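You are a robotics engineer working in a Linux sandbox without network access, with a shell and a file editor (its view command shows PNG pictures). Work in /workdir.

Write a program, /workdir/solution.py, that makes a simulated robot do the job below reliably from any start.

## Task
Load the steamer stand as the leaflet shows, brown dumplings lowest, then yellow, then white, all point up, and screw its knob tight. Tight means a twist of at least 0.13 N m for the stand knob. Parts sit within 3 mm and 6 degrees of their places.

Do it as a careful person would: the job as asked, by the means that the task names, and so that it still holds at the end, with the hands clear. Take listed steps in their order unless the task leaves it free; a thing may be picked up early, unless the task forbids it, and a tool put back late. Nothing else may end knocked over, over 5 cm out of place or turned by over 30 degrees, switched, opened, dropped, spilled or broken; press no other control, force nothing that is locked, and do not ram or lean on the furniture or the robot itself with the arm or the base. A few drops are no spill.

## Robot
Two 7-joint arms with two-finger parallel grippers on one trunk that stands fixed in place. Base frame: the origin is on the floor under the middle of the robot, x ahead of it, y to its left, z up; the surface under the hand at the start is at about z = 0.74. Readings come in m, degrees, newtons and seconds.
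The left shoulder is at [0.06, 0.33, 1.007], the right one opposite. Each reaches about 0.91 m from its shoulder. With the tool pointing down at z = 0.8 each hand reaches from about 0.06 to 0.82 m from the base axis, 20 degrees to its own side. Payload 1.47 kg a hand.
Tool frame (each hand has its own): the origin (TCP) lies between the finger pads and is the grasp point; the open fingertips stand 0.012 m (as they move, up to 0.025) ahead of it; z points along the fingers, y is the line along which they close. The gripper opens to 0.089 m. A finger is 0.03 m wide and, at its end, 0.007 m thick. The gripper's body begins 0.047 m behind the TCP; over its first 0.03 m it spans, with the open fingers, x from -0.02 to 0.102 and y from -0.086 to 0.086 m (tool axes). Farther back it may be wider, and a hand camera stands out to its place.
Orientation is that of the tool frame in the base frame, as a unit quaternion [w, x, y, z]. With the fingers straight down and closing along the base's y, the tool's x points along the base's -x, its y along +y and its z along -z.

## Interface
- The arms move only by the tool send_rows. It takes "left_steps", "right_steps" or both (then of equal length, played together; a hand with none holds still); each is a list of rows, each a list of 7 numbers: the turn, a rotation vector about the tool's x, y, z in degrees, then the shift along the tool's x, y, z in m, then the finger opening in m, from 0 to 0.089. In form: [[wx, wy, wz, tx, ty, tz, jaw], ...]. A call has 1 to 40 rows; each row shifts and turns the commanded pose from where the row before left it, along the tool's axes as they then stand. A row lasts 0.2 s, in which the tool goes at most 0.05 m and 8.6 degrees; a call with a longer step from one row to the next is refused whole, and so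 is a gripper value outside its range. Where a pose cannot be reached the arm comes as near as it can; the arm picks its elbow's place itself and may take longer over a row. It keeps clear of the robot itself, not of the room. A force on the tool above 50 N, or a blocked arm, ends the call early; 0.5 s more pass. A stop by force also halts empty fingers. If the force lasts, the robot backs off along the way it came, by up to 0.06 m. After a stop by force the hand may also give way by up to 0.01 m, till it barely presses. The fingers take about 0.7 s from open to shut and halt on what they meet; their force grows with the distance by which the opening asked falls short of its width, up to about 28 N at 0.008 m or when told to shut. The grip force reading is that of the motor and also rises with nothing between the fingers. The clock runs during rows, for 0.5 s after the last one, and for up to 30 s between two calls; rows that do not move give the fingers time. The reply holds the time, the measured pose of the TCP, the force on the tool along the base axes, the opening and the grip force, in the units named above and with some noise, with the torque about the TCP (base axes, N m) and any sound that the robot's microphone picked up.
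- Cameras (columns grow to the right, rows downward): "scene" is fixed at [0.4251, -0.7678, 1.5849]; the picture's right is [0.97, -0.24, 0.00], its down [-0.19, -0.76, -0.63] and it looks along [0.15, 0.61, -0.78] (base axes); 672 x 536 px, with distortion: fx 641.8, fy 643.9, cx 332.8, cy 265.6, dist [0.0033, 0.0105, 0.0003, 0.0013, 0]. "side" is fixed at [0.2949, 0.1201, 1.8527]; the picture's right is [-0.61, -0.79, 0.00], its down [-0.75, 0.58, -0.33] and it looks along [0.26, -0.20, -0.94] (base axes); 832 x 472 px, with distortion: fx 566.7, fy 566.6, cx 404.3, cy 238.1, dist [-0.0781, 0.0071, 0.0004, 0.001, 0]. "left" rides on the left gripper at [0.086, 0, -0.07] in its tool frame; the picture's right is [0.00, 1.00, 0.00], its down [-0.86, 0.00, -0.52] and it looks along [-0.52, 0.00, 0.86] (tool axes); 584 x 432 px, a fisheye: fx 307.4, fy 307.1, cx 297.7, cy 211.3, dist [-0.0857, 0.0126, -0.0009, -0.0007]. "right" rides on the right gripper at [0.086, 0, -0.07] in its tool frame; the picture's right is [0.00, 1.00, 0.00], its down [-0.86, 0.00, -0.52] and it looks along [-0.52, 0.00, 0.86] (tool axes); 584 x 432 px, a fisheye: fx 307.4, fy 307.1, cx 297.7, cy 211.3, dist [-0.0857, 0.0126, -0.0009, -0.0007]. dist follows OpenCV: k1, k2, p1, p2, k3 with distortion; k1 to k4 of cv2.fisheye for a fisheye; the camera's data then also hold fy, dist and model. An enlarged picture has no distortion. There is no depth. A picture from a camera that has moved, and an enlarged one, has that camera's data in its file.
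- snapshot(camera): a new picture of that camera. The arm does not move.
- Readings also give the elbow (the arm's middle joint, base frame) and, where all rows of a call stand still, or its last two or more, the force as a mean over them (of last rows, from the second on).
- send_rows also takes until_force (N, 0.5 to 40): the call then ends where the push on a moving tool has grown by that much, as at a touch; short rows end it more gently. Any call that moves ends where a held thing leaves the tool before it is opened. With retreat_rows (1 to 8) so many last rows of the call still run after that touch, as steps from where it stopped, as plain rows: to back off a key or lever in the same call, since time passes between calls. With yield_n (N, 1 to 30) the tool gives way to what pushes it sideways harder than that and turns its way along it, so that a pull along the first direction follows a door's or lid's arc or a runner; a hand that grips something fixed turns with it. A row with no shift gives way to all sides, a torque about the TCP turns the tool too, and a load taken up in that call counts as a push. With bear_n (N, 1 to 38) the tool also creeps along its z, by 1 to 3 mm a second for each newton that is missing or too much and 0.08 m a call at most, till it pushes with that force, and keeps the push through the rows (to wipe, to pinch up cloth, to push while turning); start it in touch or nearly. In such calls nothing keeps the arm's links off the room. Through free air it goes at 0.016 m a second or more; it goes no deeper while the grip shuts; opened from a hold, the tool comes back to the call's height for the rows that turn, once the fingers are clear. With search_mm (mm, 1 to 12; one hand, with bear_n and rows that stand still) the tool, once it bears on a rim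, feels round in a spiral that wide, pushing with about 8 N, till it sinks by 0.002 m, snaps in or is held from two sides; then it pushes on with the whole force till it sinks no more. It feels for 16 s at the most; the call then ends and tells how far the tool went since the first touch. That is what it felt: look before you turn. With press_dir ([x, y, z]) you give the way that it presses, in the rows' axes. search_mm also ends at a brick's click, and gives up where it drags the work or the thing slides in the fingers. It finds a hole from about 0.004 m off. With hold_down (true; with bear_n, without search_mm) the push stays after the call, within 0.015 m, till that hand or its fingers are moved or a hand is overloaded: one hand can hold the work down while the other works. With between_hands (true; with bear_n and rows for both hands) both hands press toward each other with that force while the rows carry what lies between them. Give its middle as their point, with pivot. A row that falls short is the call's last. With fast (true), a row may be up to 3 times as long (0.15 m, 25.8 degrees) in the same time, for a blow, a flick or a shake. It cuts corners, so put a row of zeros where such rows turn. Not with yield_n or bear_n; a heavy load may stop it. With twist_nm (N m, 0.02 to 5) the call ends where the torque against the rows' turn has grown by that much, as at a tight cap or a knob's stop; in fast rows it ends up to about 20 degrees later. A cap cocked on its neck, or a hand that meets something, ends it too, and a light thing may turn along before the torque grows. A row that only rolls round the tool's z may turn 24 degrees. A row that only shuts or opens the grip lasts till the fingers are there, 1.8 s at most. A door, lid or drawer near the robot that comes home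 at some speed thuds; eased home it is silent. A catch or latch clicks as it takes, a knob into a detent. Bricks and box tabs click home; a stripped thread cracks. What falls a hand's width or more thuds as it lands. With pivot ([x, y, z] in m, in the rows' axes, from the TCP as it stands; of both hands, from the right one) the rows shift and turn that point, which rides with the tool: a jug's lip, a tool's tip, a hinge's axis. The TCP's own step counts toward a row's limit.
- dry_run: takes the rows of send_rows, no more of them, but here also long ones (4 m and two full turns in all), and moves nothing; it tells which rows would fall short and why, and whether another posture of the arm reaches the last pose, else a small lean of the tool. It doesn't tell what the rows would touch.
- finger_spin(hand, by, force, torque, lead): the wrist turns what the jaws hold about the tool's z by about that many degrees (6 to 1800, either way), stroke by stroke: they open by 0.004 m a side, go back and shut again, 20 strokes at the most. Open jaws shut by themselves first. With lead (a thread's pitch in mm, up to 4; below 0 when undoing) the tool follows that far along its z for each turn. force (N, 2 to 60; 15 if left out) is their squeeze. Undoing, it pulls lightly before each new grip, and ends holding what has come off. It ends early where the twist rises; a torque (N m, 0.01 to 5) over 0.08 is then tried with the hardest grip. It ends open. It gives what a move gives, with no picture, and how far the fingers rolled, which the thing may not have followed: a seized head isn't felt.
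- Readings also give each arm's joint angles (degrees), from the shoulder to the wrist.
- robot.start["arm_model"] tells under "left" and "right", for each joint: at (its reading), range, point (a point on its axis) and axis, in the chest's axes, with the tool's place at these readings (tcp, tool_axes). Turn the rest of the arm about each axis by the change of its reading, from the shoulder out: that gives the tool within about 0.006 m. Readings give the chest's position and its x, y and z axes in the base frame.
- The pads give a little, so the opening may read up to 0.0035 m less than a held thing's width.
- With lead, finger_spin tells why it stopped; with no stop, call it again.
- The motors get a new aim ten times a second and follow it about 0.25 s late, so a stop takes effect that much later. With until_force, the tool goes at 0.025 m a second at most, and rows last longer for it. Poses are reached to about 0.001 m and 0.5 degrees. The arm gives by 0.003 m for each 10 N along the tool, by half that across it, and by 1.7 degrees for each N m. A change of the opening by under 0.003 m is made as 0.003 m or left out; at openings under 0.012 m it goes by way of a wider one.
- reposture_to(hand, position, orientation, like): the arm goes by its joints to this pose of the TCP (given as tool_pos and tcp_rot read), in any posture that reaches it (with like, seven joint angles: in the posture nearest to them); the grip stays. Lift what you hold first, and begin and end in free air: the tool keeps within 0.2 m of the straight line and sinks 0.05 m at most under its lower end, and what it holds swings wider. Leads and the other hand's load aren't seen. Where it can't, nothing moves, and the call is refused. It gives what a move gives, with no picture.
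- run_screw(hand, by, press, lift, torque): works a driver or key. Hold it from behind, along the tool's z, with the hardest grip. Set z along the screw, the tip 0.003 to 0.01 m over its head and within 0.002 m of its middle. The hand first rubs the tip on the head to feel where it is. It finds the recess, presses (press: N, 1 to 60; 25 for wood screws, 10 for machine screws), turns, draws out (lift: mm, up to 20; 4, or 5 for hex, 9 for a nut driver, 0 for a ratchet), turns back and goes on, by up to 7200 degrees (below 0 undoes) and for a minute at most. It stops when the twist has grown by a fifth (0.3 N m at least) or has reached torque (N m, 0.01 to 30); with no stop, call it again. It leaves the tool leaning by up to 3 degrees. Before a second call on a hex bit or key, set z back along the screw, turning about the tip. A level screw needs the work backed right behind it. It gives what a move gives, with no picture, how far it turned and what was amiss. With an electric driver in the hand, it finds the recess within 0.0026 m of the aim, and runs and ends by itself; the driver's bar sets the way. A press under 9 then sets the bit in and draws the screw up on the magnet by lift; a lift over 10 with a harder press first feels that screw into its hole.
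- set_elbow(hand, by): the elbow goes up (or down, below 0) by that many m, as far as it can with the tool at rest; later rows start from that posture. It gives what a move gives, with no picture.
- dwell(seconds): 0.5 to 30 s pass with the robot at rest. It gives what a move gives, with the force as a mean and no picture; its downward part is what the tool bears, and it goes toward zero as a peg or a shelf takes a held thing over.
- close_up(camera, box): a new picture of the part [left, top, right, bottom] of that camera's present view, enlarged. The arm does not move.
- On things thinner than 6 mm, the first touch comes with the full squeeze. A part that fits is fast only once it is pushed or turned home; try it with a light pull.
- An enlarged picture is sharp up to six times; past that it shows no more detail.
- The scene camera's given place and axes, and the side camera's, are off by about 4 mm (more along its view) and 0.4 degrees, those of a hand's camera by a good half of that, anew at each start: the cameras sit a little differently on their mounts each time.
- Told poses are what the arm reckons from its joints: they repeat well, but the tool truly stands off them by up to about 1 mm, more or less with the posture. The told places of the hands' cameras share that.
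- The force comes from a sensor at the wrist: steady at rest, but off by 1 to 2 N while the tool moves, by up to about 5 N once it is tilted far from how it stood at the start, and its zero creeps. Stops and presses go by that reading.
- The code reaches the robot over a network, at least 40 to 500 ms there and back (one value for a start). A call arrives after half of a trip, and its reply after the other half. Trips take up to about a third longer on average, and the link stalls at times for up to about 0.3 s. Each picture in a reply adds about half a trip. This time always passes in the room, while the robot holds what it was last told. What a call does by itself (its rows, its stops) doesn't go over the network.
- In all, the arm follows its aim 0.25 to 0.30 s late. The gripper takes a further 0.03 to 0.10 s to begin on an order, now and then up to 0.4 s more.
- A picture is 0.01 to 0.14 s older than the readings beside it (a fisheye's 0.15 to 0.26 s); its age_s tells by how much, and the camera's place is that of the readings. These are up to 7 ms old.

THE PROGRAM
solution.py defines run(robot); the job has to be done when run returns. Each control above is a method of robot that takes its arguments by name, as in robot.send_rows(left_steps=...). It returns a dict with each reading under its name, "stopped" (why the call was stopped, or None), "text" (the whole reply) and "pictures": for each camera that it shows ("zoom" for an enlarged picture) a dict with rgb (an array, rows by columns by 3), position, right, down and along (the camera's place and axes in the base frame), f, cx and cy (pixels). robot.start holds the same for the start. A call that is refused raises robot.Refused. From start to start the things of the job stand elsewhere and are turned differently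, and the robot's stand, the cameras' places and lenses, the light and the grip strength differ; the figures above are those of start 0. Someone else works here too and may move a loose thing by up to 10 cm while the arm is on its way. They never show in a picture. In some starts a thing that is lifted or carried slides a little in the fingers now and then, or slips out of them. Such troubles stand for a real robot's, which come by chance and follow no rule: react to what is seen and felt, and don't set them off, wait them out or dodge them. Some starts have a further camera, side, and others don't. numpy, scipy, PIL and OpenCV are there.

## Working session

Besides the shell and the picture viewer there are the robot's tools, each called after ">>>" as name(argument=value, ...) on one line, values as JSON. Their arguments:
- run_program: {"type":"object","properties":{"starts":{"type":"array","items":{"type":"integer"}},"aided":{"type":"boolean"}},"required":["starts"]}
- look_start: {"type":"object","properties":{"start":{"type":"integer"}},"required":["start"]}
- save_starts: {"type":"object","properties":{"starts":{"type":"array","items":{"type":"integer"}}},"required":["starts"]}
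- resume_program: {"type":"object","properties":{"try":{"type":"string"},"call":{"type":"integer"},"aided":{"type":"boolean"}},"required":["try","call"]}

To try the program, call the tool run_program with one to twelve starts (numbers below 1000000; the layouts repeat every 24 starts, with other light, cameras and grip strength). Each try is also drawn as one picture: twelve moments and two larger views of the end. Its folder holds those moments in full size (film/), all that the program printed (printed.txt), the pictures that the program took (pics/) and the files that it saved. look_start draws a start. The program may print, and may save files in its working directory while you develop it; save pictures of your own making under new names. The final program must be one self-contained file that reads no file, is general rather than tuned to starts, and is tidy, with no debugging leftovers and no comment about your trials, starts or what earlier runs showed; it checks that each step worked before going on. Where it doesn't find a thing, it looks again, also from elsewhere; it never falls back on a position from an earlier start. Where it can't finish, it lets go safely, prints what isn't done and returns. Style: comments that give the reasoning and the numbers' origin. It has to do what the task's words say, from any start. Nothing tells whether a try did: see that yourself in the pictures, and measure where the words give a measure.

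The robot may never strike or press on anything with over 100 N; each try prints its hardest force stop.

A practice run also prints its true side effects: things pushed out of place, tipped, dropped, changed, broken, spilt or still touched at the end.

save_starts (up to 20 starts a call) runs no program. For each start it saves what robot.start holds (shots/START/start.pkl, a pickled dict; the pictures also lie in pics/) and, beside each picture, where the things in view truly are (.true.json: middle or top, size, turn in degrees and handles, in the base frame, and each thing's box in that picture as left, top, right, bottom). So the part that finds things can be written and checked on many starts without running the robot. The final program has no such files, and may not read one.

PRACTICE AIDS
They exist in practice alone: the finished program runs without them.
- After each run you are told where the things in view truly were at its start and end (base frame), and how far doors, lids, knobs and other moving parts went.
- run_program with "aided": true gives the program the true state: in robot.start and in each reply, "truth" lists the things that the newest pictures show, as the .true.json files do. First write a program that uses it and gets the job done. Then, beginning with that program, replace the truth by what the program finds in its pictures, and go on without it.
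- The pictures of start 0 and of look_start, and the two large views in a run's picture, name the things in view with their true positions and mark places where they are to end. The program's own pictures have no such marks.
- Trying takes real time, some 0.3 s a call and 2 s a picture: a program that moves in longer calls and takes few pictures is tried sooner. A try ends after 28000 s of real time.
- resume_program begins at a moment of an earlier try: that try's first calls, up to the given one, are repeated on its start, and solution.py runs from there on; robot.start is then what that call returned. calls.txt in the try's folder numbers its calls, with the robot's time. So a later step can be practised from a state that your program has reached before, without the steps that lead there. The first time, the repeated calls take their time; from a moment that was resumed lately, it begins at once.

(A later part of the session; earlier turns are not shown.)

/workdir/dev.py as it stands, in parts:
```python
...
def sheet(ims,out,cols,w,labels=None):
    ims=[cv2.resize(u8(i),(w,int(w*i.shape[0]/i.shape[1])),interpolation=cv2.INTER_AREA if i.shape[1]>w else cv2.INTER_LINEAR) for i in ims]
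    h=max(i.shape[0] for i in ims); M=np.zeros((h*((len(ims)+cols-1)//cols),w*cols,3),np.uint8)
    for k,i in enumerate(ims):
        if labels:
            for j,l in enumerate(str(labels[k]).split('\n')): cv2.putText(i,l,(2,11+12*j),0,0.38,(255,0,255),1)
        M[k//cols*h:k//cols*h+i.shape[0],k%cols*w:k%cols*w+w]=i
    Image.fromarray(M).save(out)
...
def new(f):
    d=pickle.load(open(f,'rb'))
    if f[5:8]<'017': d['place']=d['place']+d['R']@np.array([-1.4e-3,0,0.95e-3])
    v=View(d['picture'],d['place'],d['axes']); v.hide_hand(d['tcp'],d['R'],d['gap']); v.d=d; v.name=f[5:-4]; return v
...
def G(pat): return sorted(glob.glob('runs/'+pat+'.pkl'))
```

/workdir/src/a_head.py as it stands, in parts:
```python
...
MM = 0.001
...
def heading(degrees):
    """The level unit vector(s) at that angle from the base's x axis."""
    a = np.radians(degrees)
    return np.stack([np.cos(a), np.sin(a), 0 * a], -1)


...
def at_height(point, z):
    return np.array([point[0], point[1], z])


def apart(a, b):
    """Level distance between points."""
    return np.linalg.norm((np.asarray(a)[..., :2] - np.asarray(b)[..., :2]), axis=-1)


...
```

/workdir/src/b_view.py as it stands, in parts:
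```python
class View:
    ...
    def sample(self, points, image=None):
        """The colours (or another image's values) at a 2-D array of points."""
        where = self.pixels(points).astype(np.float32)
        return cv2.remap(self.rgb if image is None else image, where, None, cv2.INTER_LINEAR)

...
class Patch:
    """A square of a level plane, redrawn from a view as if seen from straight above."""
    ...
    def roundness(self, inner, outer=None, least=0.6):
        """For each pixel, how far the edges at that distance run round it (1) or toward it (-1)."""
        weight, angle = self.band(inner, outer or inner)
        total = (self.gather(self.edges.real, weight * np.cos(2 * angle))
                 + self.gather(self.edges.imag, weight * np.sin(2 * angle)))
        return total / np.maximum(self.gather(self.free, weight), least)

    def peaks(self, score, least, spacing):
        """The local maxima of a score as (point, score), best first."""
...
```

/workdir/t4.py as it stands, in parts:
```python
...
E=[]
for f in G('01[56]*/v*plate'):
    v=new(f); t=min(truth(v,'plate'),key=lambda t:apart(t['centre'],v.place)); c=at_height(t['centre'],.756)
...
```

View /workdir/m1.png

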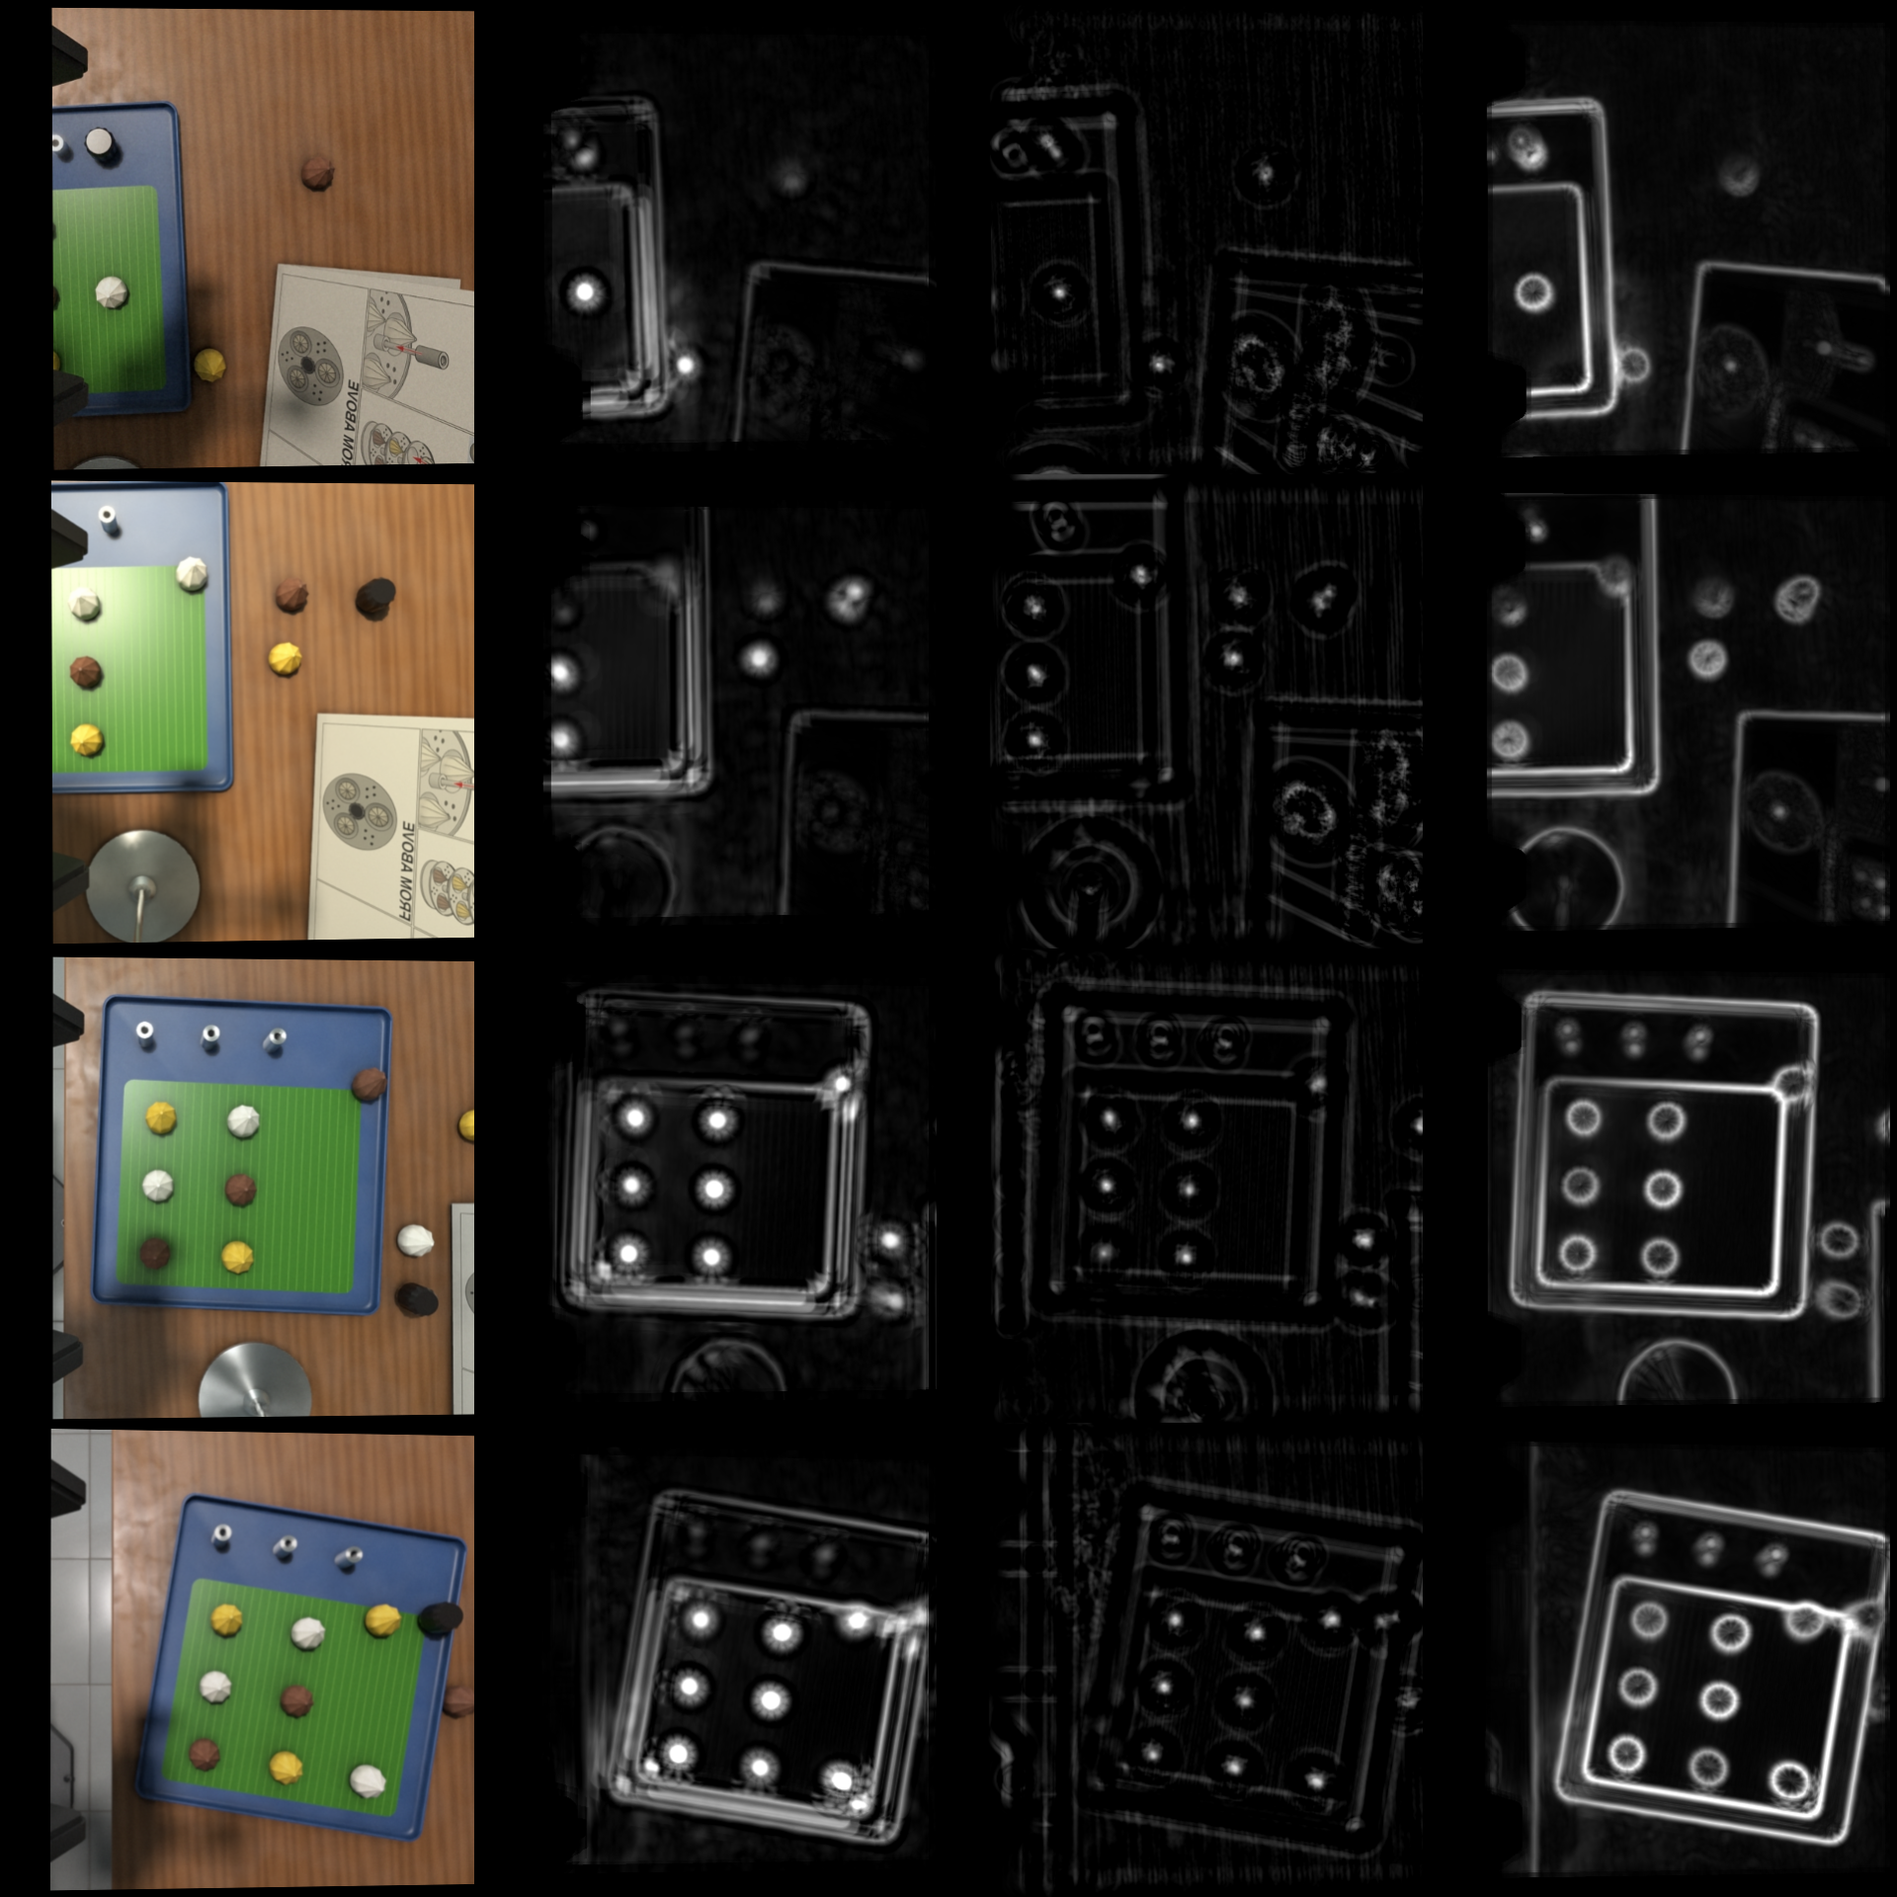

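```bash
cd /workdir; cat > t6.py <<'EOF'
from dev import *
import matplotlib; matplotlib.use('Agg'); import matplotlib.pyplot as plt
rows=[]
for f in G('01[56]*/v*'):
    v=new(f)
    if v.d['side']!='right' or 'start4/v00' in f: continue
    p=Patch(v,at_height(v.d['point'],.754),.24 if 'survey' in f else .08,1250)
    ang=heading(np.arange(0,360,7.5))
    S=p.roundness(.015,.017)
    for c,s in p.peaks(S,.2,.012):
        P=c+np.arange(0,28,.5)[:,None,None]*MM*ang
        rgb=v.sample(P); fr=v.sample(P,v.free)
        if fr[:36].mean()<.9: continue
        T=[t for t in v.d['truth'] if apart(t['centre'],c)<(.008 if 'plate' not in t['name'] and 'stand' not in t['name'] else .07)]
        lab=T[0]['name'].split()[0] if T else 'none'
        ins=np.log(np.median(rgb[4:22].reshape(-1,3),0)+5); out=np.log(np.median(rgb[42:].reshape(-1,3),0)+5)
        rows.append((lab,s,ins[0]-ins[1],ins[1]-ins[2],ins.mean()-out.mean(),ins.mean(),'survey' in f,v.name,c))
fig,ax=plt.subplots(1,3,figsize=(19,7))
for lab,col in dict(none='c',steamer='m',brown='brown',yellow='gold',white='k',spacer='b').items():
    for sv,m in((True,'.'),(False,'x')):
        R=np.array([r[1:6] for r in rows if r[0]==lab and r[6]==sv])
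        if len(R):
            ax[0].scatter(R[:,1],R[:,2],c=col,marker=m); ax[1].scatter(R[:,0],R[:,3],c=col,marker=m); ax[2].scatter(R[:,1],R[:,4],c=col,marker=m)
for a,l in zip(ax,[('R/G','G/B'),('round','lum rel'),('R/G','lum')]): a.set_xlabel(l[0]); a.set_ylabel(l[1]); a.grid()
plt.tight_layout(); plt.savefig('m1.png',dpi=90)
EOF
python3 t6.py
```

```text
Traceback (most recent call last):
  File "/workdir/t6.py", line 2, in <module>
    import matplotlib; matplotlib.use('Agg'); import matplotlib.pyplot as plt
    ^^^^^^^^^^^^^^^^^
ModuleNotFoundError: No module named 'matplotlib'
```

View /workdir/m1.png

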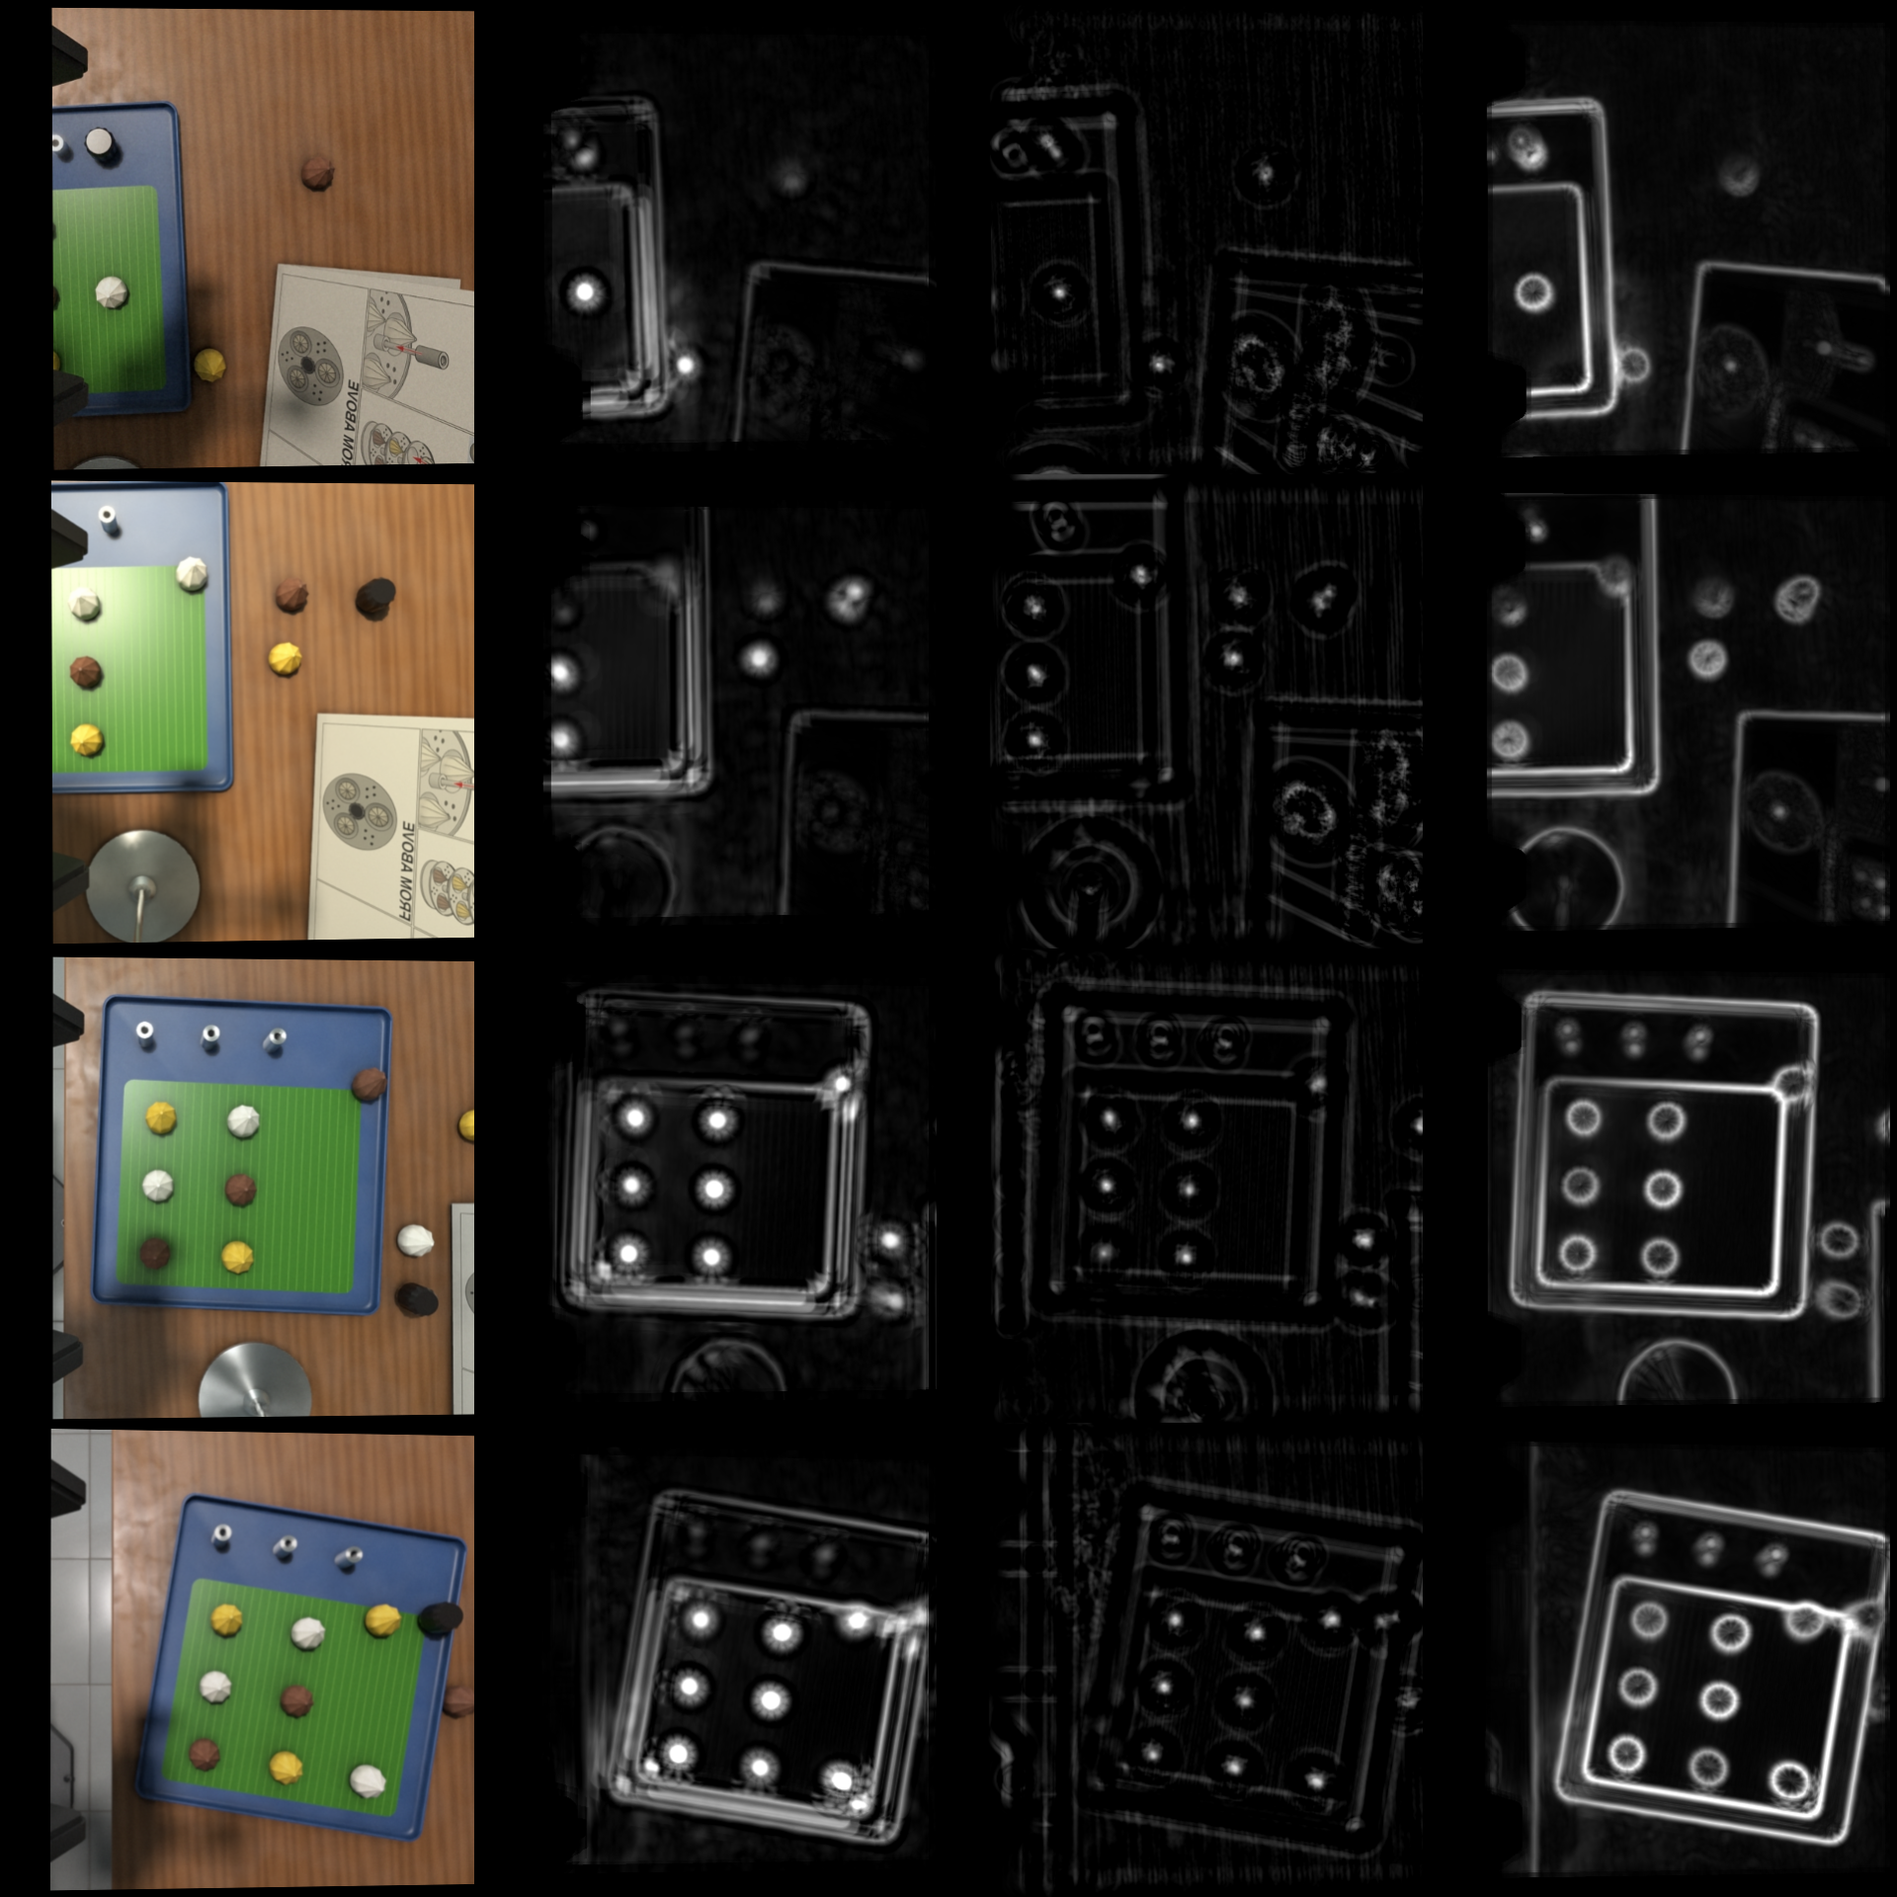

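```bash
cd /workdir; cat >> dev.py <<'EOF'
def scatter(groups,xl,yl,xr,yr,S=520):
    im=np.full((S,S,3),255,np.uint8); f=lambda x,y:(int((x-xr[0])/(xr[1]-xr[0])*S),int(S-(y-yr[0])/(yr[1]-yr[0])*S))
    for x in np.linspace(*xr,11): cv2.line(im,f(x,yr[0]),f(x,yr[1]),(225,225,225)); cv2.putText(im,'%.2g'%round(x,3),(f(x,0)[0],S-4),0,.35,(0,0,0))
    for y in np.linspace(*yr,11): cv2.line(im,f(xr[0],y),f(xr[1],y),(225,225,225)); cv2.putText(im,'%.2g'%round(y,3),(0,f(0,y)[1]),0,.35,(0,0,0))
    for X,Y,col,m in groups:
        for x,y in zip(X,Y): cv2.drawMarker(im,f(x,y),col,cv2.MARKER_TILTED_CROSS,7) if m else cv2.circle(im,f(x,y),2,col,-1)
    cv2.putText(im,f'x:{xl} y:{yl}',(40,14),0,.5,(255,0,0)); return im
EOF
python3 - <<'EOF'
s=open('/workdir/t6.py').read()
s=s.replace("import matplotlib; matplotlib.use('Agg'); import matplotlib.pyplot as plt\n","")
s=s[:s.index('fig,ax')]+"""
ims=[]
for i,j,xl,yl,xr,yr in((1,2,'R/G','G/B',(-1,1),(-.8,1.7)),(0,3,'round','rel',(0,1),(-2,1.5)),(1,4,'R/G','lum',(-1,1),(2,6))):
    g=[]
    for lab,col in dict(none=(0,200,220),steamer=(255,0,255),brown=(150,60,30),yellow=(230,190,0),white=(0,0,0),spacer=(0,0,255)).items():
        for sv in(True,False):
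            R=np.array([r[1:6] for r in rows if r[0]==lab and r[6]==sv]).reshape(-1,5); g.append((R[:,i],R[:,j],col,not sv))
    ims.append(scatter(g,xl,yl,xr,yr))
sheet(ims,'m1.png',3,520)
"""
open('/workdir/t6.py','w').write(s)
EOF
python3 t6.py && echo ok
```

```text
ok
```

View /workdir/m1.png

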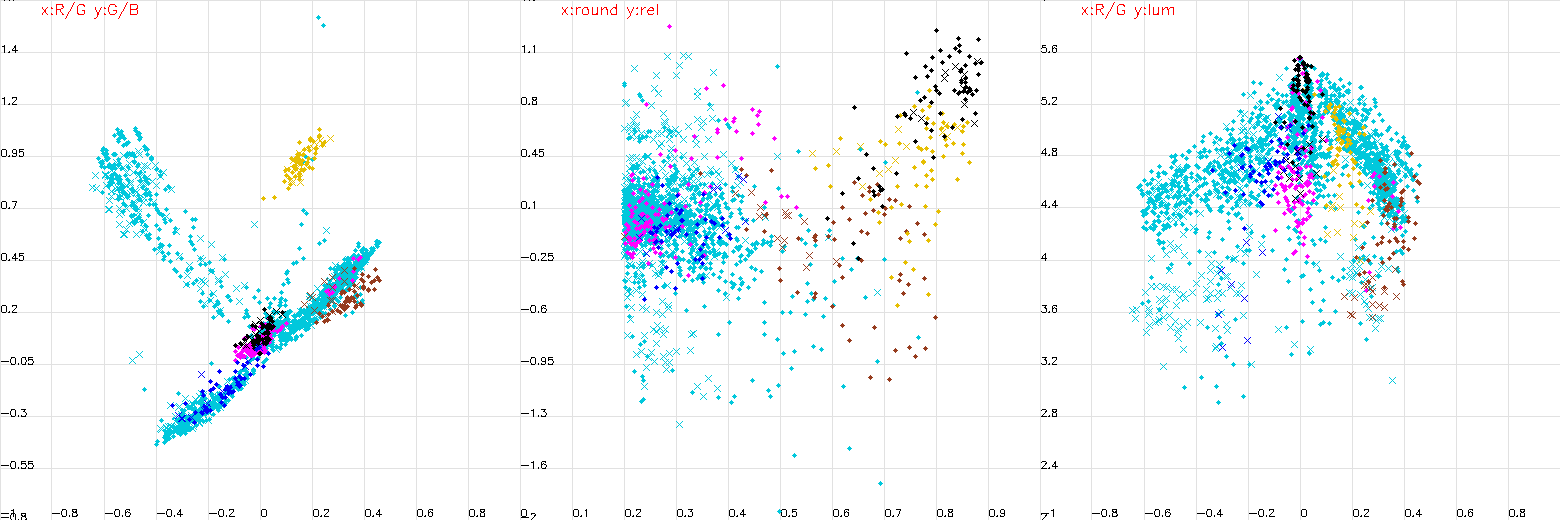

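```bash
cd /workdir && ls && cat src/a_head.py src/b_view.py
```

```text
dev.py
exp
lib0.py
m1.png
m2.png
mont.py
pics
rect.py
runs
shots
solution.py
src
start0
t1.py
t2.py
t3.py
t4.py
t5.py
t6.py
import cv2
import numpy as np
from scipy import ndimage
from scipy.optimize import least_squares
from scipy.spatial.transform import Rotation

MM = 0.001
UP = np.array([0.0, 0.0, 1.0])
TABLE = 0.74


def heading(degrees):
    """The level unit vector(s) at that angle from the base's x axis."""
    a = np.radians(degrees)
    return np.stack([np.cos(a), np.sin(a), 0 * a], -1)


def bearing(vector):
    return float(np.degrees(np.arctan2(vector[1], vector[0])))


def wrap(degrees, period=360):
    return (degrees + period / 2) % period - period / 2


def at_height(point, z):
    return np.array([point[0], point[1], z])


def apart(a, b):
    """Level distance between points."""
    return np.linalg.norm((np.asarray(a)[..., :2] - np.asarray(b)[..., :2]), axis=-1)


def turn(degrees):
    """The matrix of a rotation vector in degrees."""
    return Rotation.from_rotvec(np.radians(degrees)).as_matrix()


def turn_between(start, end):
    """The rotation vector, in degrees and in start's axes, that leads to end."""
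    return np.degrees(Rotation.from_matrix(start.T @ end).as_rotvec())


def tool_axes(azimuth, lean=45):
    """Fingers leaning from the vertical toward azimuth, closing level, the camera on top."""
    along = heading(azimuth) * np.sin(np.radians(lean)) - UP * np.cos(np.radians(lean))
    across = heading(azimuth - 90)
    return np.column_stack([np.cross(across, along), across, along])


def finger_reach(gap):
    """How far the fingertips stand ahead of the TCP: they swing on 55 mm links, from
    12 mm when open to 25 mm when nearly shut."""
    return np.sqrt(0.055 ** 2 - ((gap - 0.018) / 2) ** 2) - 0.030


def hand_boxes(gap):
    """The hand as boxes (low corner, high corner) in the tool frame, measured in pictures."""
    g, z = gap / 2 / MM, finger_reach(gap) / MM
    boxes = [((-22, -55, -170), (28, 55, -47)),     # body
             ((-56, -25, -121), (-22, 25, -83)),    # block under the body
             ((77, -13, -100), (111, 13, -67))]     # camera
    for x, y0, y1, z0, z1 in ((15, g, g + 8, z - 10, z), (15, g, g + 14, z - 40, z - 10),
                              (20, g, g + 42, -65, z - 40)):
        boxes += [((-x, y0, z0), (x, y1, z1)), ((-x, -y1, z0), (x, -y0, z1))]
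    return np.array(boxes) * MM


class View:
    """A picture of a hand's camera, with that camera's pose in the base frame."""

    def __init__(self, picture, place, axes):
        self.picture, self.place, self.axes = picture, np.asarray(place), np.asarray(axes)
        self.rgb = picture["rgb"].astype(np.float32)
        self.free = np.ones(self.rgb.shape[:2], np.uint8)

    def pixels(self, points):
        x, y, z = np.moveaxis((points - self.place) @ self.axes, -1, 0)
        lens = self.picture
        if lens.get("model") == "fisheye":
            off = np.maximum(np.hypot(x, y), 1e-9)
            angle = np.arctan2(off, z)
            gain = angle * np.polyval(np.r_[lens["dist"][::-1], 1], angle ** 2) / off
        else:
            gain = 1 / np.maximum(z, 1e-3)
        return np.stack([lens["f"] * gain * x + lens["cx"],
                         lens.get("fy", lens["f"]) * gain * y + lens["cy"]], -1)

    def sample(self, points, image=None):
        """The colours (or another image's values) at a 2-D array of points."""
        where = self.pixels(points).astype(np.float32)
        return cv2.remap(self.rgb if image is None else image, where, None, cv2.INTER_LINEAR)

    def detail(self, point):
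        """Pixels per metre of a level plane at that point."""
        a, b, c = self.pixels(point + np.array([[0, 0, 0], [MM, 0, 0], [0, MM, 0]]))
        return np.sqrt(abs(np.linalg.det([b - a, c - a]))) / MM

    def slide(self, point, z):
        """Where the line of sight to a point meets the height z."""
        return self.place + (point - self.place) * (z - self.place[2]) / (point[2] - self.place[2])

    def hide_hand(self, tcp, axes, gap):
        """Marks the fingers and the body as telling nothing about the table."""
        corners = np.array(list(np.ndindex(2, 2, 2)))
        for low, high in np.delete(hand_boxes(gap), 2, 0):
            low[2] = max(low[2], -0.075)    # what lies farther back is out of sight
            if low[2] < high[2]:
                outline = self.pixels(tcp + (low + corners * (high - low)) @ axes.T)
                cv2.fillConvexPoly(self.free, cv2.convexHull(outline.astype(np.int32)), 0)
        margin = 2 * int(self.picture["f"] * 0.008) + 3
        self.free = cv2.erode(self.free, np.ones((margin, margin), np.uint8), borderValue=0)


def camera_axes(picture):
    return np.column_stack([picture["right"], picture["down"], picture["along"]])


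def fit_mount(view, gap):
    """The camera's true place in the tool frame (in which view is given), or None.

    The told place is some 2 mm off, too much for a 7 mm bore on a 6 mm rod. The black
    fingers stand at a known place, so the camera is shifted till their outline fits.
    """
    y, z = gap / 2 + 0.0005, finger_reach(gap)
    edges = [((-0.0158, y, z - 0.034), (-0.0158, y, z - 0.002), 20),    # the pad's lower edge
             ((-0.0138, y, z), (0.0112, y, z), 20),                     # its front edge
             ((0.0142, y + 0.003, z), (0.0142, y + 0.006, z), 6)]       # the finger's tip
    points, ways = [], []
    for side in (-1, 1):
        for a, b, count in edges:
            line = np.linspace(a, b, count) * (1, side, 1)
            points += list(line)
            ways += [side * (line[1] - line[0])] * count
    points, ways = np.array(points), np.array(ways)
    grey = cv2.GaussianBlur(view.rgb.mean(2), (0, 0), 0.7)
    shift = np.zeros(3)
    for reach in (14, 6, 3):    # pixels, of which a millimetre has about three
        seen = view.pixels(points - shift * MM)
        way = view.pixels(points - shift * MM + 0.1 * ways) - seen
        out = way[:, ::-1] * (1, -1) / np.linalg.norm(way, axis=1, keepdims=True)
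        steps = np.arange(-reach, reach, 0.25)
        across = (seen[:, None] + steps[:, None] * out[:, None]).astype(np.float32)
        rise = np.gradient(cv2.remap(grey, across, None, cv2.INTER_LINEAR), axis=1)
        found = seen + steps[rise.argmax(1), None] * out
        fit = least_squares(lambda s: ((view.pixels(points - s * MM) - found) * out).sum(1),
                            shift, loss="cauchy", f_scale=reach / 8)
        shift = fit.x
    return view.place + shift * MM if np.mean(abs(fit.fun) < 1) > 0.75 else None


class Patch:
    """A square of a level plane, redrawn from a view as if seen from straight above."""

    def __init__(self, view, middle, half, scale=None):
        self.view, self.middle = view, np.asarray(middle, float)
        self.scale = scale or view.detail(self.middle)
        self.half = int(half * self.scale)
        rows, cols = np.mgrid[:2 * self.half + 1, :2 * self.half + 1]
        self.points = self.point(cols, rows)
        shrink = view.detail(self.middle) / self.scale
        self.rgb = view.sample(self.points, cv2.GaussianBlur(view.rgb, (0, 0), max(0.3, shrink / 2 - 0.2)))
        self.free = cv2.erode(view.sample(self.points, view.free), np.ones((5, 5), np.uint8)).astype(np.float32)
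        # Shadows and glints make contrast and its sign worthless here, so an edge counts
        # by its direction alone (doubled, as a complex number) once it is above the grain.
        smooth = cv2.GaussianBlur(self.rgb, (0, 0), 1.0)
        slope = np.gradient(smooth, axis=1) + 1j * np.gradient(smooth, axis=0)
        power = (abs(slope) ** 2).sum(2)
        grain = np.percentile(power[self.free > 0], 30) if self.free.any() else 1
        self.edges = self.free * (slope ** 2).sum(2) / (power + 12 * grain + 0.1)

    def point(self, col, row):
        col, row = np.asarray(col, float), np.asarray(row, float)
        return self.middle + np.stack([col - self.half, row - self.half, 0 * col], -1) / self.scale

    def band(self, inner, outer):
        """Weights of a ring-shaped filter, and the angle of each of its pixels."""
        n = int(outer * self.scale) + 2
        offset = (np.arange(-n, n + 1) + 1j * np.arange(-n, n + 1)[:, None])
        off = abs(offset)
        weight = np.clip(np.minimum(off - inner * self.scale, outer * self.scale - off) + 1, 0, 1)
        return weight / weight.sum(), np.angle(offset)

    def gather(self, image, kernel):
        return cv2.filter2D(np.float32(image), -1, np.float32(kernel), borderType=cv2.BORDER_CONSTANT)

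    def roundness(self, inner, outer=None, least=0.6):
        """For each pixel, how far the edges at that distance run round it (1) or toward it (-1)."""
        weight, angle = self.band(inner, outer or inner)
        total = (self.gather(self.edges.real, weight * np.cos(2 * angle))
                 + self.gather(self.edges.imag, weight * np.sin(2 * angle)))
        return total / np.maximum(self.gather(self.free, weight), least)

    def peaks(self, score, least, spacing):
        """The local maxima of a score as (point, score), best first."""
        top = ndimage.maximum_filter(score, 2 * int(spacing * self.scale) + 1)
        rows, cols = np.nonzero((score == top) & (score > least))
        found = []
        for row, col in zip(rows, cols):
            near = np.s_[max(row - 2, 0):row + 3, max(col - 2, 0):col + 3]
            weight = np.maximum(score[near] - 0.8 * score[row, col], 0)
            found.append((np.tensordot(weight, self.points[near], 2) / weight.sum(), score[row, col]))
        return sorted(found, key=lambda peak: -peak[1])
```

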